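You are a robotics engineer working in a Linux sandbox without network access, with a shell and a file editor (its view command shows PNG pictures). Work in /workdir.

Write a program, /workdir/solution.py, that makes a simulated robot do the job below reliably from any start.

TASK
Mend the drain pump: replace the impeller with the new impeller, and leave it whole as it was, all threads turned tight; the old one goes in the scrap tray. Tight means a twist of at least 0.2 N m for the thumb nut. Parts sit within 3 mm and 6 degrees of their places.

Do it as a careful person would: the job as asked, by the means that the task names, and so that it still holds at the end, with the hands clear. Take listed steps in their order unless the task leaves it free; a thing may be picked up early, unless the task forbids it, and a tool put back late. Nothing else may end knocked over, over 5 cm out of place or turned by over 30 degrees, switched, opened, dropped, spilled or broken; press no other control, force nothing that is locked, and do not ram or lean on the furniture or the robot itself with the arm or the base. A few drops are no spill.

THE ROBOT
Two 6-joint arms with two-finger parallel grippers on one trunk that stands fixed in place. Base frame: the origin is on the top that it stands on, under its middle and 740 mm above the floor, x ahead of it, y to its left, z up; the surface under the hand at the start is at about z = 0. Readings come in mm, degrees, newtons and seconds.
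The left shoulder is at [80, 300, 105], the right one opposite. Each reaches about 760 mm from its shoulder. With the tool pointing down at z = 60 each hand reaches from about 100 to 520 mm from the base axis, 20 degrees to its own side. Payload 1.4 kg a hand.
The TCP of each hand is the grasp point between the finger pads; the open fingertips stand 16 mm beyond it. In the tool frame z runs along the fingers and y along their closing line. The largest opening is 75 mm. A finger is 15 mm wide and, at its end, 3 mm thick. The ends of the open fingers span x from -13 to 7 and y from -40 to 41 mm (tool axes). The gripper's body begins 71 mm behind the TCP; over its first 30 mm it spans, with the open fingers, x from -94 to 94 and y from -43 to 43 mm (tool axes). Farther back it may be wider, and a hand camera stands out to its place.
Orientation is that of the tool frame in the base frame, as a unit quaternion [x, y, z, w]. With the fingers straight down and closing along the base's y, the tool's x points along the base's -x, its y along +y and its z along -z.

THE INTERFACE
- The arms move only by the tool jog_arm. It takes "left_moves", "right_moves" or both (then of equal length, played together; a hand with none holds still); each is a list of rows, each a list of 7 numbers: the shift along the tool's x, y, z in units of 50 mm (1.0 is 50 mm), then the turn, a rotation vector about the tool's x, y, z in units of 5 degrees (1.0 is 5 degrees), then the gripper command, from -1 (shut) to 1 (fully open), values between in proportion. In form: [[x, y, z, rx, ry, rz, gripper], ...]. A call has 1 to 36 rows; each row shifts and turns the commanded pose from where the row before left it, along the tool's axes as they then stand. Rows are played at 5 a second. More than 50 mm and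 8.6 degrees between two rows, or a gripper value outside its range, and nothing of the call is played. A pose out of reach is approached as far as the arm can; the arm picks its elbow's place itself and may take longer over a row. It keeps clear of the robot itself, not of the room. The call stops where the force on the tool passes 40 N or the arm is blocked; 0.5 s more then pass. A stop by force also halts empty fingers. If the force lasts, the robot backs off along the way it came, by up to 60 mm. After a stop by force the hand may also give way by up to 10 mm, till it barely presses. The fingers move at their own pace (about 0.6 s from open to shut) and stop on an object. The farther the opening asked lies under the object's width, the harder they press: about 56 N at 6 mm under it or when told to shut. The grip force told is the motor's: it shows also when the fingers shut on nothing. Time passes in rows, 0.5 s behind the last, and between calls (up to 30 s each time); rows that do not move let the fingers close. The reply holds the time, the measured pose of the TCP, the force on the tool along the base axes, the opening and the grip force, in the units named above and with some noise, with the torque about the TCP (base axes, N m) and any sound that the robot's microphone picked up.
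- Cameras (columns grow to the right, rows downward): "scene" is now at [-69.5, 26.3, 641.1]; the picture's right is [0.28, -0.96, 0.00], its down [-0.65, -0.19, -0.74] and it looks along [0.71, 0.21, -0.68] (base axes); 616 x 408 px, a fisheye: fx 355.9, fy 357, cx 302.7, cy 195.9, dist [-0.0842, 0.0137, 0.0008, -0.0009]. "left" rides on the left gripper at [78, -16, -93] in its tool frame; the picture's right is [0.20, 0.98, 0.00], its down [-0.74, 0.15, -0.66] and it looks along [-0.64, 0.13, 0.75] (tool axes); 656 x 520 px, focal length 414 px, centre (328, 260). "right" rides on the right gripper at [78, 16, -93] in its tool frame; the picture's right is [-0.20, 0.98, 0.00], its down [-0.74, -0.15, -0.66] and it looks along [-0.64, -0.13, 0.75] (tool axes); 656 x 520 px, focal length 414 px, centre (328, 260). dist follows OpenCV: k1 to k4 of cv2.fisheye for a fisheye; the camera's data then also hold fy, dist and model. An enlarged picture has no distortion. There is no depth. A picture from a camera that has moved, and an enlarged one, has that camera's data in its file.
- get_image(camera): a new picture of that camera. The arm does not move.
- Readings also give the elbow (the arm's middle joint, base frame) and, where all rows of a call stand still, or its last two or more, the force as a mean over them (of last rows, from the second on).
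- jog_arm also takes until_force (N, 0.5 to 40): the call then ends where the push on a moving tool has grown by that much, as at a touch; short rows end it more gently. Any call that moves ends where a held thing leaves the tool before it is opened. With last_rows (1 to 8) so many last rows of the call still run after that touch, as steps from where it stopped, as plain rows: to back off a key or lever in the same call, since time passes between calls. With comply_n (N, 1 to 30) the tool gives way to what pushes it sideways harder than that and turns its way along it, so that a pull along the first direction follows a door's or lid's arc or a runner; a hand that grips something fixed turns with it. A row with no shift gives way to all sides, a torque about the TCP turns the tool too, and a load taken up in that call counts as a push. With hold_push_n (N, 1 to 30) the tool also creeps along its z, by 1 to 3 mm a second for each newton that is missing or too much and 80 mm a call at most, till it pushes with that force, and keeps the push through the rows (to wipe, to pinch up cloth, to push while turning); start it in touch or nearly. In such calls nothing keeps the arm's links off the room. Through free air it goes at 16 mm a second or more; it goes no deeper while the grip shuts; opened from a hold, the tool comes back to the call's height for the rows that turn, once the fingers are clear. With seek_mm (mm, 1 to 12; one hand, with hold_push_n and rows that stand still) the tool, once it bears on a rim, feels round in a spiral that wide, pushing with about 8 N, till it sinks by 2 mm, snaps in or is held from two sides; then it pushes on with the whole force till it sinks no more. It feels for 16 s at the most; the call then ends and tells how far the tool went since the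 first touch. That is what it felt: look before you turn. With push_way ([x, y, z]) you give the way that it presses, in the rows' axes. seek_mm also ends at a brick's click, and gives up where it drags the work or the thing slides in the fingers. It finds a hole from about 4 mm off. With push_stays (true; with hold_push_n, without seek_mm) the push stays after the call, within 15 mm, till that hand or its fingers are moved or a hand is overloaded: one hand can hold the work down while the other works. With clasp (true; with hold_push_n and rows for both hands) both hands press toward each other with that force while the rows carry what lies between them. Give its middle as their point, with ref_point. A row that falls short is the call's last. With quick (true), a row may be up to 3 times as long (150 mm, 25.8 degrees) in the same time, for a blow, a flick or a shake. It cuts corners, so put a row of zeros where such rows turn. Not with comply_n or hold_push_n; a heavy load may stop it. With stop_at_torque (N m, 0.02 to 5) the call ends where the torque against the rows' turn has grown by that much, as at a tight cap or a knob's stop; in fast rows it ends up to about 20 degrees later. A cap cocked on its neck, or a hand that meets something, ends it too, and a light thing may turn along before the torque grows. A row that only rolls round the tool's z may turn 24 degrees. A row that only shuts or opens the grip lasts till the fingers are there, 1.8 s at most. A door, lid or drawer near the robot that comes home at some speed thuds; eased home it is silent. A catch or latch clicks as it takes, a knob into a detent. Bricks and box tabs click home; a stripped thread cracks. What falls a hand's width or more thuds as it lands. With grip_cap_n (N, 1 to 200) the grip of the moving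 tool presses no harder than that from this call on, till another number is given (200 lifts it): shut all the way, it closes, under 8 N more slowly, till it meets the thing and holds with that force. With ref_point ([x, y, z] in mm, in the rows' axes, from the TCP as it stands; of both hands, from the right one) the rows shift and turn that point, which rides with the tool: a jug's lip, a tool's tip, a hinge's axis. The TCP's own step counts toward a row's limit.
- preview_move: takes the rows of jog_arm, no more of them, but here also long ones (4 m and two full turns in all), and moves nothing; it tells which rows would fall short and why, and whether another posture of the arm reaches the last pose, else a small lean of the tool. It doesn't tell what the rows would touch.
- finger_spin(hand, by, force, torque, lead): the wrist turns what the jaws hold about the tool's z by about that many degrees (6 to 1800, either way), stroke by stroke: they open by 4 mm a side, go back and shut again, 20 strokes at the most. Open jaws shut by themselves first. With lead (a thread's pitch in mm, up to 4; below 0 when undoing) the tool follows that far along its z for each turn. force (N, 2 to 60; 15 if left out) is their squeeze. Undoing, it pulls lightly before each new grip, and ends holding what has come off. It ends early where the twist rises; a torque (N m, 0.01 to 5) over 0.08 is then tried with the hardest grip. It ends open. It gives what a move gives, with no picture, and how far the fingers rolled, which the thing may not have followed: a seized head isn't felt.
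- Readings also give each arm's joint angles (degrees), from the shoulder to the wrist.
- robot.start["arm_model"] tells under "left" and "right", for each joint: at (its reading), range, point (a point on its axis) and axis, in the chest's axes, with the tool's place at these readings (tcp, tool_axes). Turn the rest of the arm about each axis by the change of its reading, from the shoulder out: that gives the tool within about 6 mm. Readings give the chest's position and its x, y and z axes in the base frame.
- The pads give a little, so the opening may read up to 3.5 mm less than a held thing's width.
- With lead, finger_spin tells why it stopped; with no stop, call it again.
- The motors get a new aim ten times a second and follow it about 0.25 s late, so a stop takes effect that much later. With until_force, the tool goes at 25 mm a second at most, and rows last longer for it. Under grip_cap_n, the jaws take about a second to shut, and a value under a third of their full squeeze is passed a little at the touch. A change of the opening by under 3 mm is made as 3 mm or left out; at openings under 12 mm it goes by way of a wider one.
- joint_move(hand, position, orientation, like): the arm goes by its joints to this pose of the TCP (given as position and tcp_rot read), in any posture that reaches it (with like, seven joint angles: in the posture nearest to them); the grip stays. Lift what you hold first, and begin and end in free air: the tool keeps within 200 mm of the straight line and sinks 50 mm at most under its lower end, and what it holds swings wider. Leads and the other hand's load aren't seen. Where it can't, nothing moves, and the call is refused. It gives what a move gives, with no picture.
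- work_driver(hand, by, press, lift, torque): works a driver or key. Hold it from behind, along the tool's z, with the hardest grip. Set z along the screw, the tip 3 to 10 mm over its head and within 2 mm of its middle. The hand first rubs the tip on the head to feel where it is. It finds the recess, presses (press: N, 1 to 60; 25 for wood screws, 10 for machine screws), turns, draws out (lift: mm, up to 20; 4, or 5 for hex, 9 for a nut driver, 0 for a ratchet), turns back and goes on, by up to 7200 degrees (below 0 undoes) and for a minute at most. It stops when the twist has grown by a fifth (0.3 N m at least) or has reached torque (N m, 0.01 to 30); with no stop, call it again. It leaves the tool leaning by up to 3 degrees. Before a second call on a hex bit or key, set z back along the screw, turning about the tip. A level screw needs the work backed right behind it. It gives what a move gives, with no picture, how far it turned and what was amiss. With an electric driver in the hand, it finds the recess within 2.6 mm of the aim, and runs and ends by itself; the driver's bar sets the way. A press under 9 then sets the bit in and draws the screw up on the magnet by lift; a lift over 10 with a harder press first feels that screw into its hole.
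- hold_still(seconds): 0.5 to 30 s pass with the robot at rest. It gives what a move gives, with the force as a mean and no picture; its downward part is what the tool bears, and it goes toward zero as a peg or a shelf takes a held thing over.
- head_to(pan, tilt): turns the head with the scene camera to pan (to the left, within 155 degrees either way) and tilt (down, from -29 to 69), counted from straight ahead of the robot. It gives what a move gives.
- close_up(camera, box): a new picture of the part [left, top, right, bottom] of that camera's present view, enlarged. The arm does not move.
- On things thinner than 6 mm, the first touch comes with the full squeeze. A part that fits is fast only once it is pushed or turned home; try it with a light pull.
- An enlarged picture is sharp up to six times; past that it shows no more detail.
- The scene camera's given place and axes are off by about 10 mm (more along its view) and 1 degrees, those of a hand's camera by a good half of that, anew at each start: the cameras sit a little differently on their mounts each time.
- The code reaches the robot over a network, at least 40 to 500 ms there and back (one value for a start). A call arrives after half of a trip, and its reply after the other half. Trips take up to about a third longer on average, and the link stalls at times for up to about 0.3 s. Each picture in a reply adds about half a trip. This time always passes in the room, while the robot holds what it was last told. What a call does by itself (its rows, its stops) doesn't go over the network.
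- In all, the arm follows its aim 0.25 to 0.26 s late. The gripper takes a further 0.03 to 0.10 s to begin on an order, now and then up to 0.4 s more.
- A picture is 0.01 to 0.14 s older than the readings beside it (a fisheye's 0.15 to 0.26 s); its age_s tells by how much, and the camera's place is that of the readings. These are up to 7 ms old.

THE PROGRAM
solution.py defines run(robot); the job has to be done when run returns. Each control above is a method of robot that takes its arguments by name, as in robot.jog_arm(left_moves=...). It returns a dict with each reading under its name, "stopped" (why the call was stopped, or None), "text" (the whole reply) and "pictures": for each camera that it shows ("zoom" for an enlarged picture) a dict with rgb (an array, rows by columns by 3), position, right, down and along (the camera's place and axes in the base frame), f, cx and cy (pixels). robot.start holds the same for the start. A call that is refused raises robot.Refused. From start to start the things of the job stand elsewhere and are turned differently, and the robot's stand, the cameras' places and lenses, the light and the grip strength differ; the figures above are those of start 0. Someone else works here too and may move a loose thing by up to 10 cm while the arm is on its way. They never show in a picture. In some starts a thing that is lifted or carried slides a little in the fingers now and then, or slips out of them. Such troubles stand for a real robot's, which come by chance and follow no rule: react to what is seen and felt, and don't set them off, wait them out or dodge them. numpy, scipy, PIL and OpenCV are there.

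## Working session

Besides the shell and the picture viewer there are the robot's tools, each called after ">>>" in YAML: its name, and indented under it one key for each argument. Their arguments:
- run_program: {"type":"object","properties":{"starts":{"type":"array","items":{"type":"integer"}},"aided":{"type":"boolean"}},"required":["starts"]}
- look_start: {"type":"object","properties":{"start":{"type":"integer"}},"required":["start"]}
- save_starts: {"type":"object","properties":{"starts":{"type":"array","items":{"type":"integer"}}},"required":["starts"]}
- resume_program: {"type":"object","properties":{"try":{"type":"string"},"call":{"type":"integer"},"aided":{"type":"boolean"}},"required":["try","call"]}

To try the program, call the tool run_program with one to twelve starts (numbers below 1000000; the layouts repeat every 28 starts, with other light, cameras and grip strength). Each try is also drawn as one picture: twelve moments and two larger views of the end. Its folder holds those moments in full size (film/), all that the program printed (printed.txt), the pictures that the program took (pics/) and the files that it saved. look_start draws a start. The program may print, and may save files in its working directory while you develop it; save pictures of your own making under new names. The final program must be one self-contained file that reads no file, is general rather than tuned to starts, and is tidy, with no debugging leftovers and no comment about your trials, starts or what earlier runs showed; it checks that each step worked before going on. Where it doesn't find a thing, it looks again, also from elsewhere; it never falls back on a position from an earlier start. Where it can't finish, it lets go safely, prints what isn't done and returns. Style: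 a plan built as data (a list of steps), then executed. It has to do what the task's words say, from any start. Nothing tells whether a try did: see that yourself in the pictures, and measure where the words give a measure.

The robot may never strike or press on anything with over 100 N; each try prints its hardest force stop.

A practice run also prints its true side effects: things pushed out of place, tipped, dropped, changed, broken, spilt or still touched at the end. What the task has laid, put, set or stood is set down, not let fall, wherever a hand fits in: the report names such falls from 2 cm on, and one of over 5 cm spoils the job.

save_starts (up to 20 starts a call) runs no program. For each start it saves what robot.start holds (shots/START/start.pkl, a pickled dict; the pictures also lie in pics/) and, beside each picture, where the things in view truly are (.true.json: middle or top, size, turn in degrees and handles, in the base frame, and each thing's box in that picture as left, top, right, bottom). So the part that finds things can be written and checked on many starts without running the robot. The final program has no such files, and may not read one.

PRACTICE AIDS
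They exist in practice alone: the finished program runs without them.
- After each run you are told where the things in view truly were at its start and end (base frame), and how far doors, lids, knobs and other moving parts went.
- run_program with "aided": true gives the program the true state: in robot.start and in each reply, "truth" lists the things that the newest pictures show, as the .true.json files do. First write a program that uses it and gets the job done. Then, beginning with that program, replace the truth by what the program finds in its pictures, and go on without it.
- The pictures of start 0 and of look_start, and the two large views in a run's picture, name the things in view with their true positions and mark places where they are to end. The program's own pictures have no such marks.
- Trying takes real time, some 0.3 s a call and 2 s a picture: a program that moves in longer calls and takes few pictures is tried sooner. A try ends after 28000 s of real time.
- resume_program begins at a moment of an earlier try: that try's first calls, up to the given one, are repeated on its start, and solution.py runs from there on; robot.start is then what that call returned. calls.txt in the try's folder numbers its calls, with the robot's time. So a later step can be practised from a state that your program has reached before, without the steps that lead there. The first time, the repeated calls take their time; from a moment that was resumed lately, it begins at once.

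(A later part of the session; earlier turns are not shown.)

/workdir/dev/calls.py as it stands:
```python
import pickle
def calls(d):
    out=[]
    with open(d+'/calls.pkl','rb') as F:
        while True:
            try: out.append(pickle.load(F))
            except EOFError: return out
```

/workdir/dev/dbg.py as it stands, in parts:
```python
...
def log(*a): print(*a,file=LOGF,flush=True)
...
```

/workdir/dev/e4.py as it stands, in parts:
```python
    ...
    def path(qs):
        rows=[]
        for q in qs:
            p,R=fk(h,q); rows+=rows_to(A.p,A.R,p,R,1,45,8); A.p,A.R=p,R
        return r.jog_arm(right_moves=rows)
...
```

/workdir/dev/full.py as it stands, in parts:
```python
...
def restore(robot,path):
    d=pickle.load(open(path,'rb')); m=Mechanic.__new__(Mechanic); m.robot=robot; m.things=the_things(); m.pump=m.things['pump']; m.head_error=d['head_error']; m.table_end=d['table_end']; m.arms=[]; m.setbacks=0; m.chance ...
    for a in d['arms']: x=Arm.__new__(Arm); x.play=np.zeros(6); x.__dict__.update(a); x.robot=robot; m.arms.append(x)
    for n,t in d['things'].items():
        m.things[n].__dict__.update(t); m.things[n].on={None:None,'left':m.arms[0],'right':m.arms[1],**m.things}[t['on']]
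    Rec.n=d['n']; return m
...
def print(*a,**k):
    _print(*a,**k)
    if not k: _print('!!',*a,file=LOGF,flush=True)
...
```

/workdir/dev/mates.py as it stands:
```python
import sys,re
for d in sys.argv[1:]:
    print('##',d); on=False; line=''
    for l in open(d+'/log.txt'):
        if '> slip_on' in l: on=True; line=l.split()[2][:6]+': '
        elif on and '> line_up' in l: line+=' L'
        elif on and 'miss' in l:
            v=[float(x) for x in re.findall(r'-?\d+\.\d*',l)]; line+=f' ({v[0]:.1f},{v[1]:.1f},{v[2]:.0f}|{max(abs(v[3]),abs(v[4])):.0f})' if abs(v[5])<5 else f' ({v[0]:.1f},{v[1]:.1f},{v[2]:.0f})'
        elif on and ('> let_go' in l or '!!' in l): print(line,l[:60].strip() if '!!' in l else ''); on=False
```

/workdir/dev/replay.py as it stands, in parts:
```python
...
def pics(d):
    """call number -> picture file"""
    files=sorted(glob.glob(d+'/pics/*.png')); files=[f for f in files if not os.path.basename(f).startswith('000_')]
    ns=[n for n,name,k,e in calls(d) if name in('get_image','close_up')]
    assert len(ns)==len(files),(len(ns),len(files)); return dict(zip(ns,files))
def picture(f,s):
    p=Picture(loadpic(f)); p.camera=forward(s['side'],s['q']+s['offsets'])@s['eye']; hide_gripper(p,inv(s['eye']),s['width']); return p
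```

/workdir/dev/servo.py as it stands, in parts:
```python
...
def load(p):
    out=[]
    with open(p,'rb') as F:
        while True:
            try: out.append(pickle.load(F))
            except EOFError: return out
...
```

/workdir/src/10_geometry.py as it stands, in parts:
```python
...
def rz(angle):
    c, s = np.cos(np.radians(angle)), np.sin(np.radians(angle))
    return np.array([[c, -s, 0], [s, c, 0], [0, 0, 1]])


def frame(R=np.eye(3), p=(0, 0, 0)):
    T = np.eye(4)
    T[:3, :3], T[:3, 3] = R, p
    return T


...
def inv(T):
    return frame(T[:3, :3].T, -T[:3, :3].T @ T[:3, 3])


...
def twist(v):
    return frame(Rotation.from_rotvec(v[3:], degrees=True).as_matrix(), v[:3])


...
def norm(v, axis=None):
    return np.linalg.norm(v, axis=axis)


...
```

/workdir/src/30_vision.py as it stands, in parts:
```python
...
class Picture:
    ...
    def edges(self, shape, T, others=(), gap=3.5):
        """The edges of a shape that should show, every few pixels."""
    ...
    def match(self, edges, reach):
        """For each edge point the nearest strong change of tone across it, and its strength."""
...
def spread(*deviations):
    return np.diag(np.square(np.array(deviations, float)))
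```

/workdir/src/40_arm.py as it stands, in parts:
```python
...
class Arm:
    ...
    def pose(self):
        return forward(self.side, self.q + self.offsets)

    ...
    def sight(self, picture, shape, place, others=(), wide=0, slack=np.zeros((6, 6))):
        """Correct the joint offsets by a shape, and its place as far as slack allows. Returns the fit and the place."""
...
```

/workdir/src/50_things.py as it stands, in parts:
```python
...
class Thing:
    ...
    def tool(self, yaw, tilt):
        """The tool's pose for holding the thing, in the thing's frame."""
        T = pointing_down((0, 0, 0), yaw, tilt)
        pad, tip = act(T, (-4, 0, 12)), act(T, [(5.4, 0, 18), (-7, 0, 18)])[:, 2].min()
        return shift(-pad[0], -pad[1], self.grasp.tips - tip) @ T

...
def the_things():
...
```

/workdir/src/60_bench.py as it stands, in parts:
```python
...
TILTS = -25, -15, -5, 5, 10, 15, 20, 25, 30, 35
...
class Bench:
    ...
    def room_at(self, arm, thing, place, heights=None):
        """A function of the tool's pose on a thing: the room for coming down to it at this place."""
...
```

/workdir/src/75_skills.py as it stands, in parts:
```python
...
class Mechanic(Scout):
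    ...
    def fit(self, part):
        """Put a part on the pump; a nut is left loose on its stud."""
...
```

```bash
cd /workdir && awk '/==== STEP 11/,/==== STEP 12/' runs/031_start32/log.txt | grep -E "choose_|!!|come_down|jog_ar . n[0-9]{2}|snap|BELIEF|TRUTH" | cut -c1-330; cat > /tmp/t1.py <<'E'
import sys; sys.path.insert(0,'/workdir/dev'); from offline import *
for run,xy in (('031_start32',(100.5,-177)),('031_start15',None)):
    m=restore(f'/workdir/runs/{run}/step11.pkl'); t=m.things['new impeller']; print(t.at[:3,3],[a.offsets for a in m.arms])
    out=[]
    for arm in m.arms:
        here=m.room_at(arm,t,t.pose)
        for tilt in TILTS:
            r=[(round(here(t.tool(y,tilt))),y) for y in t.grasp.turns]; r=[x for x in r if x[0]>0]
            if r: print(arm.side,tilt,r)
E
python /tmp/t1.py
```

```text
  > choose_grasp new impeller  
  < choose_grasp ['right', (array([ 0.,  1., 33.]), 90)]
  > come_down right new impeller 
#304 t488.6 jog_ar r n16 [93.7, -169.7, 88.3] F [-0.4, -3.6, -0.5] [0.12, 0.08, -0.09] w 32.0 0.0 
!! fit new impeller: the right arm was stopped (out of reach)
  > choose_grasp new impeller  
  < choose_grasp ['left', (array([-9., -5., 31.]), -150)]
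  > come_down left new impeller 
#311 t499.3 jog_ar r n15 [247.1, -272.5, 107.7] F [1.6, 2.3, -0.3] [-0.1, 0.07, -0.04] w 32.0 0.0 
#312 t502.1 jog_ar r n11 [224.4, -396.2, 150.9] F [-1.3, 0.7, -3.6] [-0.06, -0.07, 0.05] w 32.0 0.0 
#313 t507.0 jog_ar l n15 [268.2, -5.1, 299.2] F [-2.7, 3.4, -5.4] [0.03, -0.03, -0.03] w 32.3 0.1 
#314 t510.1 jog_ar l n12 [102.9, -172.8, 87.5] F [0.8, -0.6, 4.0] [0.17, 0.1, -0.07] w 32.3 0.0 
!! fit new impeller: the new impeller has to be taken another way
  > choose_grasp new impeller  
  < choose_grasp ['right', (array([ 0.,  1., 33.]), 90)]
  > come_down right new impeller 
#317 t519.9 jog_ar l n22 [225.2, 394.3, 150.7] F [3.8, 0.8, 3.0] [-0.04, -0.1, -0.1] w 32.3 0.0 
#318 t523.0 jog_ar r n11 [226.8, -266.7, 124.2] F [1.8, -0.6, 1.4] [0.05, 0.04, -0.04] w 32.0 0.0 
#319 t526.7 jog_ar r n16 [94.0, -172.0, 91.7] F [1.7, 1.4, 1.6] [0.08, 0.09, -0.08] w 32.0 0.2 
!! fit new impeller: the right arm was stopped (out of reach)
  > choose_grasp new impeller  
  < choose_grasp ['right', (array([-1., -1., 33.]), 30)]
  > come_down right new impeller 
  > choose_spin new impeller  
  < choose_spin [np.float64(16.255699908130985), (array([246.,  -1.,  64.]), -31)]
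#338 t554.5 jog_ar r n19 [160.6, 43.1, 210.5] F [2.0, -6.7, -4.7] [0.02, 0.09, 0.04] w 14.1 55.4 
#391 t600.1 jog_ar r n4 [249.7, 1.2, 98.1] F [-1.4, -0.6, 19.6] [0.11, 0.01, 0.0] w 14.1 55.1  heard: snap
!! fit new impeller: the new impeller sits too high
  > choose_grasp new impeller  
  < choose_grasp ['left', (array([-3.,  8., 32.]), 110)]
  > come_down left new impeller 
#396 t614.2 jog_ar r n36 [260.9, -366.4, 154.7] F [4.7, 0.7, 3.4] [-0.09, 0.04, 0.03] w 32.0 0.1 
#398 t620.0 jog_ar l n15 [295.5, 75.3, 183.1] F [-2.7, 3.7, -1.6] [0.04, 0.11, -0.01] w 32.3 0.1 
  > choose_spin new impeller  
  < choose_spin [np.float64(15.832176699884755), (array([246.,  -1.,  64.]), -31)]
#441 t674.8 jog_ar l n4 [252.8, 3.5, 94.7] F [-1.3, 2.5, 18.0] [-0.24, -0.16, -0.02] w 13.8 51.0  heard: snap
   BELIEF [('pump', [245.8, -0.8, 0.0], -91), ('scrap tra', [274.8, -213.4, 0.0], -67), ('leaflet', [454.4, -136.7, 0.0], -84), ('new impel', [245.8, -0.8, 64.0], -31), ('old impel', [275.6, -214.4, 4.0], -166), ('volute', [330.2, -388.2, 0.0], 150), ('lint cham', [369.1, 230.7, 0.0], 0), ('first thu', [250.1, 149.4, 0.0], -150)
   TRUTH [('seal ring', [250.0, 0.0, 63.0], -90.0, 0), ('pump volute', [330.0, -387.0, 15.0], 152.0, 0), ('lint chamber', [365.0, 234.0, 17.0], 0.0, 0), ('new impeller', [250.0, 0.0, 76.0], -30.0, 0), ('thumb nut', [248.0, 153.0, 8.0], 6.0, 0), ('thumb nut', [115.0, -72.0, 8.0], -36.0, 0), ('impeller', [277.0, -218.0, 16.0], -16
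[  88.16 -172.23    0.  ] [array([ 0.97, -0.9 ,  0.45,  0.57,  1.08,  4.76]), array([ 0.27, -2.41,  1.53, -0.45, -1.58, -0.46])]
left 25 [(2, 40)]
left 30 [(3, 40), (3, 50), (1, 60)]
left 35 [(1, 30), (5, 40), (8, 50), (5, 60)]
right -25 [(1, 170), (1, 180), (3, 190), (5, 200), (7, 210), (8, 220), (4, 230), (2, 240), (4, 250), (7, 260), (7, 270), (4, 280), (6, 290), (3, 300)]
right -15 [(1, 170), (2, 180), (3, 190), (5, 200), (5, 210), (2, 260), (7, 270), (6, 280), (5, 290)]
right -5 [(1, 180), (3, 190), (1, 270), (2, 280)]
[ 170.56 -268.86    0.  ] [array([-1.02,  0.77, -1.64,  2.29,  0.21, -3.09]), array([ 0.26,  0.87, -1.28, -0.19,  1.06, -0.5 ])]
right -25 [(2, 60), (8, 70), (14, 80), (21, 90), (22, 100), (20, 110), (18, 120), (16, 130), (9, 140), (5, 230), (13, 240), (11, 250)]
right -15 [(6, 70), (10, 80), (14, 90), (19, 100), (24, 110), (18, 120), (11, 130), (3, 140), (3, 230), (10, 240), (8, 250), (4, 260)]
right -5 [(3, 70), (7, 80), (9, 90), (11, 100), (15, 110), (10, 120), (1, 230), (7, 240), (5, 250), (2, 260)]
right 5 [(4, 70), (3, 80), (4, 90), (5, 100), (6, 110), (6, 120), (4, 230), (3, 240), (2, 250), (2, 260)]
right 10 [(3, 70), (3, 80), (2, 90), (2, 100), (2, 110), (2, 120), (1, 230), (1, 240), (2, 250), (3, 260)]
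right 15 [(2, 70), (3, 80), (2, 250), (3, 260), (1, 270)]
right 20 [(2, 70), (3, 80), (3, 250), (3, 260)]
right 25 [(2, 80), (3, 250)]
```

```bash
cd /workdir && python dev/mates.py runs/031_start11 runs/031_start30 2>&1 | grep lint; awk '/==== STEP 13/,/==== STEP 14/' runs/031_start30/log.txt | awk '/slip_on/,0' | grep -vE "get_image|> gauge" | cut -c1-170 | head -130
```

```text
lint:  (-2.2,0.9,55|0) L (-3.1,-0.6,47|1) (-2.2,-0.5,47|1) (-1.8,-0.1,48|1) (-1.4,-0.2,48|1) (-1.1,-0.8,48|1) (-1.2,-0.5,43|0) L (-1.7,-0.4,48|1) (-2.0,0.4,43|1) L (-4.2,-1.8,47|1) (-2.2,-0.1,48|0) (-1.9,-0.0,48|0) (-1.8,-0.1,48|0) (-1.5,-0.2,49|0) (-1.3,0.5,43|1) L (-2.8,-1.5,48|1) (-2.3,-1.7,48|1) (-1.7,-1.6,48|1) (-1.1,-1.0,49|1) (-0.1,-0.5,48|1) (-0.1,-0.1,1|1) 
lint:  (-5.4,-0.1,53|1) L (-2.1,1.7,45|1) (-2.1,0.5,47|0) (-1.1,-0.3,48|1) (0.7,0.2,40|2) L (0.7,0.8,42|1) (-0.6,-0.8,43|0) (0.9,-0.1,45|1) (0.3,-0.5,45|1) (1.4,1.1,45|2) (0.8,0.8,25|1) (-0.3,0.4,23|4) (-0.0,0.4,23|5) (-0.3,0.4,23|5) (-0.1,0.4,0|0) 
  > slip_on lint chamber 
   fit 467.1 sight score 0.72 n 123 moved [ 4.13  1.74  0.55  0.19 -0.66 -0.86] sd [0.92 0.56 1.91 0.25 0.27 0.51] 4.0s
   fit 467.2 measure score 0.77 n 555 moved [ 0.13  0.03 -0.04  0.08 -0.08 -0.07] sd [0.17 0.1  0.12 0.22 0.1  0.08] 0.3s
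    miss [-5.43 -0.08 52.64 -0.46  0.95  0.72]
  > line_up lint chamber 
#468 t756.4 jog_ar l n1 [198.9, 52.3, 165.8] F [3.1, -6.3, 3.7] [0.05, 0.11, 0.09] w 55.0 49.9 
   fit 469.1 sight score 0.75 n 116 moved [ 0.44 -1.02  0.12 -0.09 -0.03 -0.17] sd [0.88 0.53 1.76 0.22 0.24 0.43] 0.4s
   fit 469.2 measure score 0.78 n 551 moved [-0.05 -0.03  0.03  0.03  0.01 -0.05] sd [0.18 0.1  0.12 0.23 0.1  0.08] 0.3s
    miss [-2.08  1.72 44.73  0.02  0.57 -0.02]
#470 t758.2 jog_ar l n1 [198.7, 52.6, 168.2] F [1.7, -2.2, 0.1] [0.04, 0.01, 0.05] w 55.0 49.4 
#471 t759.0 jog_ar l n1 [198.4, 51.9, 169.1] F [2.4, -0.7, -0.4] [-0.03, 0.01, -0.09] w 55.0 49.5 
#472 t759.8 jog_ar l n1 [196.9, 53.2, 168.5] F [1.1, 0.5, -0.4] [-0.05, -0.04, -0.01] w 55.0 49.8 
#473 t760.6 jog_ar l n1 [196.9, 52.6, 168.5] F [0.7, 1.0, -0.1] [0.05, 0.0, -0.07] w 55.0 49.9 
   fit 474.1 sight score 0.71 n 120 moved [ 0.13 -0.43  0.17 -0.06 -0.05  0.08] sd [0.89 0.52 1.67 0.21 0.25 0.42] 0.4s
   fit 474.2 measure score 0.78 n 542 moved [ 0.07  0.01 -0.04 -0.06 -0.02  0.04] sd [0.2  0.11 0.13 0.24 0.11 0.08] 0.3s
    miss [-2.1   0.46 47.3   0.38 -0.26 -0.31]
#475 t762.5 jog_ar l n1 [197.2, 52.7, 168.9] F [1.6, -1.3, 0.7] [0.02, 0.01, 0.01] w 55.0 50.1 
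#476 t763.3 jog_ar l n1 [197.6, 51.4, 168.7] F [2.6, -2.4, 1.3] [0.01, 0.0, -0.01] w 55.0 49.7 
#477 t764.1 jog_ar l n1 [196.1, 53.1, 169.3] F [-0.5, 2.6, -4.3] [-0.11, -0.04, -0.01] w 55.0 49.7 
#478 t765.0 jog_ar l n1 [196.1, 52.1, 169.1] F [1.6, 0.6, -1.1] [0.01, 0.03, -0.02] w 55.0 49.5 
   fit 479.1 sight score 0.62 n 121 moved [-0.34 -0.18 -0.04 -0.    0.05  0.  ] sd [0.86 0.53 1.55 0.22 0.26 0.41] 0.4s
   fit 479.2 measure score 0.77 n 558 moved [-0.01  0.02  0.01  0.01 -0.    0.02] sd [0.16 0.1  0.11 0.21 0.1  0.08] 0.3s
    miss [-1.13 -0.34 47.97  0.54 -0.6  -0.22]
#480 t766.8 jog_ar l n1 [197.8, 51.7, 163.5] F [-2.5, 3.4, -1.2] [-0.15, -0.03, 0.05] w 55.0 49.9 
#481 t767.6 jog_ar l n1 [198.0, 51.4, 162.9] F [-0.1, -0.2, 0.8] [0.05, -0.01, -0.05] w 55.0 49.7 
#482 t768.4 jog_ar l n1 [198.3, 51.8, 162.1] F [-0.5, -1.5, 8.2] [-0.22, -0.01, 0.06] w 55.0 50.1 
#483 t769.2 jog_ar l n1 [197.9, 51.7, 161.7] F [0.6, -0.9, 9.4] [-0.26, 0.06, -0.03] w 55.0 49.5 
   fit 484.1 sight score 0.63 n 124 moved [-0.38  0.71  0.38  0.04 -0.02  0.18] sd [0.88 0.53 1.55 0.23 0.27 0.44] 0.5s
   fit 484.2 measure score 0.76 n 565 moved [ 0.29 -0.05 -0.02 -0.04 -0.89 -0.01] sd [0.16 0.1  0.12 0.21 0.1  0.08] 0.4s
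    miss [ 0.69  0.23 40.26  0.54 -2.34 -0.27]
  > line_up lint chamber 
#485 t771.1 jog_ar l n1 [198.3, 50.9, 164.4] F [-2.5, 3.9, -5.1] [-0.12, 0.06, -0.05] w 55.0 49.9 
   fit 486.1 sight score 0.68 n 134 moved [-0.25 -0.11  0.26 -0.04 -0.    0.04] sd [0.74 0.46 1.49 0.2  0.25 0.42] 0.4s
   fit 486.2 measure score 0.80 n 567 moved [ 0.06 -0.01 -0.03 -0.02 -0.06 -0.01] sd [0.16 0.1  0.11 0.21 0.1  0.08] 0.3s
    miss [ 0.66  0.78 42.43 -0.58  0.13 -0.17]
#487 t773.0 jog_ar l n1 [199.1, 49.5, 166.1] F [3.1, -3.9, 1.8] [0.04, 0.05, 0.04] w 55.0 49.4 
#488 t773.9 jog_ar l n1 [198.2, 50.3, 167.1] F [0.8, 2.0, -2.1] [-0.13, -0.04, -0.06] w 55.0 49.5 
#489 t774.7 jog_ar l n1 [198.1, 50.1, 167.0] F [1.8, 0.2, 1.4] [0.0, -0.01, -0.05] w 55.0 49.8 
#490 t775.5 jog_ar l n1 [196.3, 52.0, 166.1] F [1.2, 1.0, -2.0] [-0.05, -0.04, -0.04] w 55.0 49.7 
   fit 491.1 sight score 0.69 n 141 moved [ 0.53 -0.33  0.93 -0.06 -0.17  0.18] sd [0.73 0.44 1.43 0.2  0.24 0.39] 0.4s
   fit 491.2 measure score 0.79 n 567 moved [ 0.01  0.01  0.01  0.02 -0.01 -0.01] sd [0.16 0.1  0.11 0.21 0.1  0.08] 0.3s
    miss [-0.6  -0.76 43.27 -0.38  0.02 -0.76]
#492 t777.4 jog_ar l n1 [198.5, 51.1, 166.6] F [-0.7, -0.6, -1.6] [0.02, -0.04, 0.03] w 55.0 49.7 
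#493 t778.2 jog_ar l n1 [198.8, 50.3, 167.2] F [2.6, -5.1, 1.6] [-0.01, 0.0, 0.02] w 55.0 49.6 
#494 t779.2 jog_ar l n1 [198.0, 51.9, 169.5] F [0.3, -0.6, -0.7] [-0.06, -0.04, -0.07] w 55.0 49.3 
#495 t780.0 jog_ar l n1 [196.9, 51.0, 168.4] F [1.1, -1.7, 1.5] [0.04, 0.02, -0.05] w 55.0 49.7 
   fit 496.1 sight score 0.75 n 122 moved [ 0.28 -0.16  0.56 -0.06 -0.13  0.22] sd [0.8  0.48 1.51 0.21 0.25 0.41] 0.6s
   fit 496.2 measure score 0.78 n 565 moved [-0.05  0.01  0.02  0.03  0.01  0.01] sd [0.16 0.1  0.12 0.21 0.1  0.08] 0.4s
    miss [ 0.89 -0.15 45.08  0.32 -1.01 -0.48]
#497 t781.9 jog_ar l n1 [197.6, 51.4, 168.4] F [2.1, -2.9, 1.8] [0.08, 0.08, -0.1] w 55.0 49.3 
#498 t782.7 jog_ar l n1 [198.1, 51.6, 168.3] F [0.9, -0.7, -0.6] [0.02, 0.02, -0.05] w 55.0 49.9 
#499 t783.5 jog_ar l n1 [199.2, 50.4, 168.0] F [1.2, -1.7, 0.4] [0.04, 0.01, -0.02] w 55.0 49.3 
#500 t784.3 jog_ar l n1 [196.9, 52.1, 168.2] F [2.1, -4.0, 0.0] [-0.07, -0.02, -0.09] w 55.0 49.4 
   fit 501.1 sight score 0.70 n 127 moved [-0.16  0.66  0.2   0.01 -0.06  0.18] sd [0.84 0.49 1.54 0.21 0.25 0.4 ] 0.6s
   fit 501.2 measure score 0.79 n 566 moved [-0.    0.01  0.   -0.03  0.    0.02] sd [0.16 0.1  0.11 0.21 0.1  0.08] 0.4s
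    miss [ 0.33 -0.46 44.74  0.34 -1.14 -0.39]
#502 t786.3 jog_ar l n1 [198.1, 51.8, 169.1] F [3.7, -5.8, 4.5] [0.09, 0.08, -0.12] w 55.0 50.0 
#503 t787.1 jog_ar l n1 [199.3, 51.6, 168.7] F [-0.9, 0.0, -0.8] [-0.03, 0.02, 0.03] w 55.0 49.7 
#504 t787.9 jog_ar l n1 [200.3, 49.9, 168.0] F [2.2, -3.9, 2.3] [0.07, 0.05, -0.08] w 55.0 49.8 
#505 t788.7 jog_ar l n1 [198.4, 51.0, 168.2] F [1.0, -3.2, 0.6] [-0.06, -0.02, -0.06] w 55.0 49.4 
   fit 506.1 sight score 0.72 n 115 moved [ 0.45  0.07  0.01 -0.02 -0.07  0.05] sd [0.85 0.51 1.6  0.21 0.26 0.41] 0.5s
   fit 506.2 measure score 0.77 n 563 moved [-0.01  0.    0.01  0.01  0.    0.  ] sd [0.17 0.1  0.12 0.22 0.1  0.08] 0.3s
    miss [ 1.4   1.06 44.75  0.65 -1.55 -0.08]
#507 t790.7 jog_ar l n1 [199.8, 50.8, 160.6] F [-1.9, 4.1, -4.6] [-0.1, -0.05, 0.04] w 55.0 49.1 
#508 t791.5 jog_ar l n1 [198.6, 50.9, 154.2] F [1.6, -2.4, 1.9] [0.06, 0.04, -0.01] w 55.0 49.4 
#509 t792.3 jog_ar l n1 [198.6, 50.7, 149.6] F [1.9, -1.9, 1.6] [0.0, 0.08, -0.03] w 55.0 49.9 
#510 t793.1 jog_ar l n1 [198.7, 50.2, 147.0] F [3.1, -3.8, 3.5] [0.12, 0.08, -0.03] w 55.0 49.4 
#511 t794.0 jog_ar l n1 [199.4, 51.2, 147.7] F [3.1, -6.4, 9.6] [0.52, 0.05, 0.18] w 55.0 49.5 
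   fit 512.1 sight score 0.59 n 172 moved [ 0.12 -0.55 -1.16 -0.22  0.    0.21] sd [0.62 0.33 0.97 0.18 0.22 0.33] 0.6s
   fit 512.2 measure score 0.78 n 549 moved [-0.18 -0.01  0.04 -0.04  0.46  0.01] sd [0.18 0.1  0.12 0.23 0.1  0.08] 0.3s
    miss [ 0.85  0.76 25.41  0.54 -0.62 -0.15]
#513 t796.0 jog_ar l n1 [199.6, 51.2, 147.2] F [-4.3, 4.0, -0.2] [0.12, -0.08, -0.04] w 55.0 49.6 
#514 t796.8 jog_ar l n1 [199.2, 51.2, 147.2] F [0.3, -3.6, 10.9] [0.45, 0.07, 0.07] w 55.0 49.5 
#515 t797.6 jog_ar l n1 [199.2, 49.9, 143.9] F [-0.1, -2.5, 10.1] [0.42, 0.1, 0.14] w 55.0 50.4 
#516 t798.4 jog_ar l n1 [199.3, 49.9, 143.4] F [-1.2, -2.4, 15.8] [0.52, 0.04, 0.25] w 55.0 50.2 
   fit 517.1 sight score 0.70 n 181 moved [ 1.27  0.29 -2.1  -0.07 -0.07  0.56] sd [0.37 0.15 0.5  0.16 0.2  0.24] 0.5s
   fit 517.2 measure score 0.38 n 525 moved [-1.48 -0.31 -0.21 -0.06  2.06 -0.36] sd [0.3  0.14 0.17 0.33 0.18 0.13] 0.3s
   fit 517.3 measure score 0.83 n 543 moved [-1.7  -0.02  0.08 -0.08  5.47 -0.44] sd [0.19 0.11 0.11 0.21 0.1  0.08] 8.1s
    miss [-0.3   0.36 23.3   0.56  3.87 -0.55]
#518 t807.6 jog_ar l n1 [199.7, 51.3, 145.9] F [-1.7, -0.3, 2.9] [0.25, -0.01, 0.06] w 55.0 49.7 
#519 t808.4 jog_ar l n1 [199.5, 50.0, 142.9] F [0.4, -0.7, 9.6] [0.36, 0.04, 0.04] w 55.0 49.9 
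#520 t809.2 jog_ar l n1 [198.7, 49.7, 143.0] F [0.9, -2.2, 13.0] [0.5, 0.08, 0.01] w 55.0 49.3 
   fit 521.1 sight score 0.74 n 149 moved [ 0.08  0.29  0.69  0.04 -0.18  0.2 ] sd [0.61 0.34 0.86 0.17 0.2  0.28] 0.5s
   fit 521.2 measure score 0.42 n 590 moved [-2.1  -0.3  -0.02 -0.41  2.65 -0.12] sd [0.23 0.14 0.12 0.3  0.13 0.11] 0.3s
   fit 521.3 measure score 0.74 n 585 moved [-1.75 -0.02  0.13  0.04  5.35 -0.46] sd [0.14 0.12 0.08 0.22 0.08 0.1 ] 6.9s
    miss [-0.03  0.42 22.57  0.06  4.7  -0.4 ]
#522 t818.1 jog_ar l n1 [199.9, 50.9, 143.6] F [2.5, -4.8, 6.1] [0.23, 0.05, 0.04] w 55.0 49.2 
#523 t818.9 jog_ar l n1 [199.7, 50.6, 143.2] F [2.5, -2.3, 11.1] [0.43, 0.17, -0.06] w 55.0 49.5 
#524 t819.7 jog_ar l n1 [200.0, 50.6, 142.9] F [1.1, -1.5, 12.5] [0.5, 0.07, -0.03] w 55.0 49.2 
   fit 525.1 sight score 0.64 n 144 moved [ 0.36 -0.   -0.04 -0.11 -0.    0.07] sd [0.52 0.24 0.56 0.19 0.21 0.28] 0.5s
   fit 525.2 measure score 0.28 n 587 moved [ 0.59  0.47 -1.38  0.32  1.03 -0.01] sd [0.25 0.19 0.13 0.34 0.15 0.14] 0.3s
   fit 525.3 measure score 0.62 n 509 moved [-2.07 -0.2   0.27 -0.2   5.75  0.06] sd [0.15 0.14 0.09 0.22 0.11 0.11] 6.3s
    miss [-0.31  0.38 23.12  0.25  4.61 -0.4 ]
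#526 t827.9 jog_ar l n1 [199.8, 52.5, 140.2] F [-0.8, -3.2, 1.1] [0.16, 0.04, 0.13] w 55.0 49.4 
#527 t828.8 jog_ar l n1 [199.7, 52.0, 133.7] F [0.1, 0.2, -0.9] [-0.01, 0.05, -0.17] w 55.0 48.9 
#528 t829.6 jog_ar l n1 [199.5, 52.0, 130.7] F [0.3, -2.2, 1.5] [0.09, 0.12, -0.03] w 55.0 49.3 
#529 t830.4 jog_ar l n1 [200.0, 52.4, 126.0] F [1.3, -3.6, 1.2] [0.05, 0.1, 0.0] w 55.0 49.7 
#530 t831.2 jog_ar l n1 [199.7, 51.4, 121.8] F [3.5, -3.7, 4.4] [0.09, 0.04, -0.05] w 55.0 49.5 
#531 t832.0 jog_ar l n1 [200.0, 51.6, 120.1] F [2.2, -2.8, 5.5] [0.2, 0.09, -0.03] w 55.0 50.0 
#532 t832.9 jog_ar l n1 [199.7, 51.6, 120.0] F [2.3, -1.3, 8.9] [0.32, 0.2, -0.03] w 55.0 49.7 
   fit 533.1 sight score 0.64 n 198 moved [ 0.86 -0.01  0.22 -0.14 -0.15 -0.  ] sd [0.32 0.13 0.27 0.09 0.21 0.15] 0.9s
   fit 533.2 measure score 0.68 n 444 moved [ 0.07  0.24 -0.05  0.15  0.2   0.25] sd [0.16 0.14 0.09 0.22 0.11 0.12] 0.3s
   fit 533.3 measure score 0.68 n 443 moved [ 0.08  0.27 -0.05  0.18  0.2   0.27] sd [0.16 0.15 0.09 0.23 0.11 0.12] 6.9s
    miss [-0.11  0.44  0.3   0.03  0.3   0.23]
  > let_go lint chamber  pump
#534 t840.8 jog_ar l n1 [200.0, 51.5, 120.4] F [-1.4, 0.2, -2.0] [-0.04, -0.04, -0.01] w 55.0 49.5 
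#535 t841.8 jog_ar l n1 [200.5, 52.1, 120.5] F [-0.5, -1.7, 0.6] [-0.04, -0.01, 0.05] w 75.0 0.0 
#536 t843.4 jog_ar l n5 [201.4, 54.6, 174.7] F [-0.9, 2.2, -1.5] [-0.05, -0.02, -0.02] w 75.0 0.2 
  > check_seat left lint chamber 
   fit 537.1 sight score 0.69 n 69 moved [-0.51 -0.3  -0.45 -0.09  0.06 -0.04] sd [0.87 0.35 0.67 0.15 0.2  0.22] 0.3s
   fit 537.2 measure score 0.82 n 344 moved [ 0.44  0.45  0.9  -0.12  0.33  0.15] sd [0.33 0.11 0.23 0.23 0.19 0.13] 0.2s
  < seat True 0.0 [([201.0, 57.0, 112.0], -90.0)]
   BELIEF [('pump', [198.7, 46.7, 0.0], -89), ('scrap tra', [146.9, -167.1, 0.0], -149), ('leaflet', [383.8, -19.3, 0.0], -89), ('new impel', [198.7, 46.7, 64.0], -89), (
   offsets [array([ 0.6 ,  0.93, -0.98,  1.98,  1.8 ,  1.51]), array([ 2.41, -0.8 , -0.48, -0.88,  2.96, -2.69])]
   TRUTH [('seal ring', [201.0, 50.0, 63.0], -90.0, 0), ('pump volute', [201.0, 44.0, 80.0], -90.0, 0), ('lint chamber', [201.0, 57.0, 112.0], -90.0, 0), ('new impeller',
==== STEP 14 run down first thumb nut at call 537 t843.4 wall 1543
```

```bash
cd /workdir && cat dev/tight.py; python dev/tight.py runs/031_start{10,11,30,32,37,44} 2>&1 | cut -c1-260; cat runs/031_start11/printed.txt
```

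```text
import sys,re,pickle; sys.path.insert(0,'/workdir/dev'); from calls import calls
import numpy as np
for d in sys.argv[1:]:
    L=open(d+'/log.txt').read(); st={int(a):int(b) for a,b in re.findall(r'==== STEP (\d+) .* at call (\d+)',L)}; C=calls(d)
    for s in (16,17):
        if s+1 not in st: continue
        line=''; was=None
        for n,name,k,e in C:
            if st[s]<n<=st[s+1] and name=='jog_arm':
                h='left' if 'left_moves' in k else 'right'
                if len(k[h+'_moves'])==1 and k.get('quick'):
                    g=e[h+'_grip_force']>10
                    if g!=was: line+=f"\n   {'G%.0f'%e[h+'_grip_force'] if g else 'o  '} "; was=g
                    line+=f" {e[h+'_moment'][2]*100:3.0f}"
                elif len(k[h+'_moves'])>3: was=None
        print(d,s,line)
runs/031_start10 16 
   o     10   9   7   7  10
   G53   39  45  50  34  36  62  68
runs/031_start10 17 
   o      7   7  10   7  13
   G48   48  74  45
runs/031_start11 16 
   o     10   9   7   8   8
   G48   23  27  34  35  43  40  46  40  40  41  52  51
runs/031_start11 17 
   o      2   4   1  10   9
   G49   38  23  40  63
runs/031_start30 16 
   o      5   5  10   9   4
   G50   29  49  58
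runs/031_start30 17 
   o      9  13   9  11   7
   G49   56  68  47
runs/031_start32 16 
   o     -7   9   9   7   3
   G51   40  33  40  67
runs/031_start32 17 
   o      7   6   7  -1   5
   G51   21  49  65
runs/031_start37 16 
   o      6   4   5   9  13
   G54   45  39  49
runs/031_start37 17 
   o     10   6  -1   7   4
   G53   28  67  66
runs/031_start44 16 
   o      9   8   8   6   8
   G49   37  49  47  73
runs/031_start44 17 
   o      5  -1   6  10   7
   G49   25  47  64
tighten second thumb nut: the second thumb nut has to be taken another way
The pump has its new impeller and is closed tight; the old one is in the scrap tray.
```

```bash
cd /workdir && cat dev/t_grip.py dev/servo.py | head -70; nproc; free -g | head -2
```

```text
import sys,re; sys.path.insert(0,'/workdir/dev'); from replay import *
def cases(d):
    P=pics(d); S={s['n']:s for s in load(d+'/sight.pkl')}; name=None; n=None; sc=None
    for l in open(d+'/log.txt'):
        if l.startswith('==== STEP'): name=next((k for k in the_things() if k in l and k!='pump'),None)
        elif 'get_image' in l: n=int(l.split()[0][1:]); sc=0
        elif ' measure score' in l: sc=max(sc,float(l.split()[4]))
        elif l.startswith('    miss') and n in S and sc>.72:
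            v=np.array(l.split('[')[1].split(']')[0].split(),float); yield d,n,name,P[n],S[n],v,sc
class A: pass
if __name__=='__main__':
  rng=np.random.default_rng(0); from collections import defaultdict; R=defaultdict(list)
  C=[c for d in sys.argv[3:] for c in cases(d) if re.search(sys.argv[2],c[2])]; print(len(C)); ims=[]
  for i in rng.integers(0,len(C),int(sys.argv[1])):
    d,n,name,f,s,v,sc=C[i]; m=Mechanic.__new__(Mechanic); m.things=the_things(); m.pump=m.things['pump']; m.pump.put(s['place'])
    arm=A(); arm.pose=forward(s['side'],s['q']+s['offsets']); t=m.things[name]; at=inv(arm.pose)@s['place']@t.seat.pose@twist(v)
    p=picture(f,s); roll,tilt=rng.uniform(-25,25),rng.uniform(-13,13); sh=rng.normal(0,2.5,3)*[1,.2,1]
    t.put(shift(*sh)@shift(-4,0,12)@frame(ry(tilt))@shift(4,0,-12)@at@frame(rz(roll)),arm); t0=time.time(); ok=m.measure_grip(t,p); dt=time.time()-t0
    ok2=m.measure_grip(t,p)
    e=untwist(inv(at)@t.at); e[5]=wrap(e[5],t.period) if t.period>10 else 0; good=ok and norm(e[:3])<2 and norm(e[3:])<3.5; R[name[-4:]].append(good)
    if not good: print(d[-10:],n,name,f'{sc:.2f} roll {roll:.0f} tilt {tilt:.0f}',sh,ok,ok2,e,f'{dt:.1f}s'); ims.append(overlay(p,partial(p.edges,t.shape),inv(p.camera)@arm.pose@at))
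  print({k:(sum(v),len(v)) for k,v in R.items()})
  if ims: sheet(ims[:6],'/tmp/m2.png')
import sys; sys.path.insert(0,'/workdir/dev'); from lib import *
from calls import calls
def load(p):
    out=[]
    with open(p,'rb') as F:
        while True:
            try: out.append(pickle.load(F))
            except EOFError: return out
if __name__=='__main__':
  for d in sys.argv[1:]:
    D=[f for f in load(d+'/follow.pkl') if f['who'] in('swing','line')]
    for side in SIDE:
        E=[f for f in D if f['side']==side]; print(d,side,len(E))
        if len(E)<10: continue
        err=np.array([f['cmd']-f['q'] for f in E]); step=np.array([f['path'][-1]-(f['path'][-2] if len(f['path'])>1 else f['q0']) for f in E]); tot=np.array([f['q']-f['q0'] for f in E])
        for j in range(6):
            s=f' j{j}'
            for lo,hi in ((-99,-2),(-2,-.6),(-.6,-.15),(-.15,.15),(.15,.6),(.6,2),(2,99)):
                m=(step[:,j]>lo)&(step[:,j]<=hi); s+=f' | {np.median(err[m,j]):5.2f} {1.48*np.median(abs(err[m,j]-np.median(err[m,j]))):4.2f} n{m.sum():2d}' if m.sum()>1 else ' |               '
            print(s)
2
               total        used        free      shared  buff/cache   available
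Mem:               3           0           3           0           0           3
```

```bash
cd /workdir && cat > dev/t_flip.py <<'E'
import sys,re; sys.path.insert(0,'/workdir/dev'); from replay import *
from collections import defaultdict
R=defaultdict(list); T=the_things()
for d in sys.argv[1:]:
    P=pics(d); S={s['n']:s for s in load(d+'/sight.pkl')}; name=None; n=None; chk=None
    for l in open(d+'/log.txt'):
        kind=None
        if l.startswith('==== STEP'): name=next((k for k in ('volute','lint chamber') if k in l),None)
        elif 'get_image' in l: n=int(l.split()[0][1:])
        elif name and l.startswith('    miss') and n in S:
            v=np.array(l.split('[')[1].split(']')[0].split(),float); kind='held'; pose=S[n]['place']@T[name].seat.pose@twist(v)
        elif name and l.startswith('  < seat True') and n in S: kind='seat'; pose=S[n]['place']@T[name].seat.pose
        elif name and ' sight score' in l and n in S and S[n]['solids']==len(T[name].shape) and S[n]['fit'][2]>.5: kind='table'; pose=S[n]['place']
        if kind and (kind!='held' or n%3==0):
            p=picture(P[n],S[n]); t=T[name]; e=inv(p.camera)@pose
            f=[p.fit(partial(p.edges,t.shape),e@frame(rz(a)),spread(2,2,2,1,1,1)).score for a in (0,180)]
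            R[name,kind].append((round(f[0]-f[1],2),round(f[0],2),d[-7:],n))
for k,v in R.items(): v.sort(); print(k,len(v),'median',v[len(v)//2][0],[(float(a),float(b),c,d) for a,b,c,d in v[:9]])
E
time python dev/t_flip.py runs/031_start{10,11,13,30,32,37,44}
```

```text
('lint chamber', 'seat') 27 median 0.09 [(-0.13, 0.7, 'start10', 432), (0.0, 0.67, 'start37', 242), (0.07, 0.64, 'start32', 206), (0.07, 0.67, 'start30', 267), (0.07, 0.79, 'start11', 250), (0.08, 0.74, 'start13', 233), (0.09, 0.64, 'start13', 235), (0.09, 0.73, 'start11', 252), (0.09, 0.74, 'start32', 204)]
('lint chamber', 'table') 25 median 0.1 [(-0.21, 0.65, 'start10', 379), (-0.19, 0.61, 'start10', 383), (-0.19, 0.68, 'start10', 381), (0.02, 0.6, 'start32', 509), (0.02, 0.67, 'start37', 427), (0.07, 0.75, 'start37', 425), (0.07, 0.81, 'start11', 496), (0.08, 0.78, 'start32', 507), (0.08, 0.8, 'start37', 423)]
('volute', 'seat') 27 median 0.09 [(-0.04, 0.7, 'start44', 260), (-0.01, 0.74, 'start44', 258), (0.02, 0.88, 'start37', 269), (0.04, 0.76, 'start32', 239), (0.04, 0.78, 'start32', 237), (0.05, 0.81, 'start11', 489), (0.05, 0.83, 'start13', 261), (0.05, 0.86, 'start10', 223), (0.06, 0.8, 'start11', 283)]
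('volute', 'table') 24 median 0.11 [(-0.01, 0.78, 'start44', 360), (0.01, 0.81, 'start32', 452), (0.05, 0.84, 'start32', 450), (0.06, 0.86, 'start44', 358), (0.08, 0.81, 'start10', 248), (0.08, 0.94, 'start30', 409), (0.09, 0.83, 'start10', 325), (0.09, 0.85, 'start10', 327), (0.09, 0.92, 'start30', 325)]
('volute', 'held') 12 median 0.1 [(-0.04, 0.79, 'start44', 369), (0.02, 0.82, 'start32', 468), (0.03, 0.8, 'start30', 432), (0.03, 0.84, 'start32', 483), (0.04, 0.82, 'start32', 459), (0.09, 0.81, 'start10', 342), (0.1, 0.8, 'start30', 423), (0.11, 0.71, 'start10', 366), (0.12, 0.73, 'start37', 402)]
('lint chamber', 'held') 18 median 0.06 [(-0.14, 0.68, 'start10', 414), (-0.12, 0.7, 'start10', 399), (-0.02, 0.68, 'start37', 438), (0.02, 0.73, 'start32', 519), (0.04, 0.65, 'start37', 453), (0.04, 0.83, 'start11', 537), (0.05, 0.84, 'start11', 549), (0.05, 0.84, 'start11', 591), (0.06, 0.78, 'start30', 474)]
real	0m18.906s
user	0m18.777s
sys	0m0.148s
```

```bash
cd /workdir && python - <<'E'
s=open('dev/t_flip.py').read()
s=s.replace("            f=[p.fit(partial(p.edges,t.shape),e@frame(rz(a)),spread(2,2,2,1,1,1)).score for a in (0,180)]\n            R[name,kind].append((round(f[0]-f[1],2),round(f[0],2),d[-7:],n))",
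"""            e=p.fit(partial(p.edges,t.shape),e,spread(2,2,2,1,1,1)).pose; f=[]
            for a in (0,180):
                Q=e@frame(rz(a)); ed=p.edges(t.shape[2:3],Q,[(t.shape,Q)]); g,w=p.match(ed,3); hit=w*(norm(g-ed.pixels,1)<2); f.append(((hit-.45)*ed.weights).sum())
            R[name,kind].append((round(f[0]-f[1]),round(f[0]),d[-7:],n))""")
open('dev/t_flip2.py','w').write(s)
E
time python dev/t_flip2.py runs/031_start{10,11,13,30,32,37,44}
```

```text
('lint chamber', 'seat') 27 median 36 [(-46.0, -13.0, 'start10', 432), (24.0, 19.0, 'start32', 202), (25.0, 20.0, 'start30', 537), (26.0, 22.0, 'start11', 605), (26.0, 22.0, 'start32', 541), (28.0, 16.0, 'start10', 192), (28.0, 24.0, 'start13', 231), (28.0, 30.0, 'start32', 204), (29.0, 23.0, 'start11', 248)]
('lint chamber', 'table') 25 median 34 [(-68.0, -27.0, 'start10', 383), (-57.0, -24.0, 'start10', 381), (-44.0, -21.0, 'start10', 379), (24.0, 13.0, 'start10', 218), (27.0, 17.0, 'start37', 423), (30.0, 16.0, 'start30', 452), (31.0, 19.0, 'start32', 230), (32.0, 17.0, 'start32', 505), (32.0, 23.0, 'start37', 264)]
('volute', 'seat') 27 median 28 [(14.0, 5.0, 'start10', 227), (14.0, 26.0, 'start37', 269), (17.0, 6.0, 'start11', 287), (17.0, 20.0, 'start10', 223), (18.0, 1.0, 'start30', 299), (20.0, 19.0, 'start11', 489), (21.0, 19.0, 'start11', 283), (21.0, 20.0, 'start10', 370), (22.0, 19.0, 'start13', 261)]
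('volute', 'table') 24 median 38 [(29.0, 19.0, 'start10', 325), (31.0, 20.0, 'start44', 281), (31.0, 21.0, 'start10', 248), (32.0, 19.0, 'start11', 431), (32.0, 23.0, 'start44', 356), (33.0, 20.0, 'start32', 263), (33.0, 21.0, 'start30', 409), (34.0, 18.0, 'start11', 314), (35.0, 28.0, 'start44', 358)]
('volute', 'held') 12 median 37 [(4.0, 1.0, 'start30', 432), (17.0, 2.0, 'start10', 342), (21.0, 6.0, 'start10', 366), (26.0, 6.0, 'start30', 423), (28.0, 5.0, 'start11', 450), (36.0, 32.0, 'start32', 459), (37.0, 8.0, 'start37', 402), (38.0, 34.0, 'start32', 483), (40.0, 36.0, 'start32', 468)]
('lint chamber', 'held') 18 median 51 [(-67.0, -25.0, 'start10', 414), (-58.0, -19.0, 'start10', 399), (39.0, 9.0, 'start44', 417), (43.0, 38.0, 'start32', 537), (43.0, 39.0, 'start32', 519), (44.0, 39.0, 'start30', 486), (44.0, 39.0, 'start30', 501), (48.0, 43.0, 'start30', 474), (51.0, 47.0, 'start11', 510)]
real	0m12.041s
user	0m12.074s
sys	0m0.091s
```

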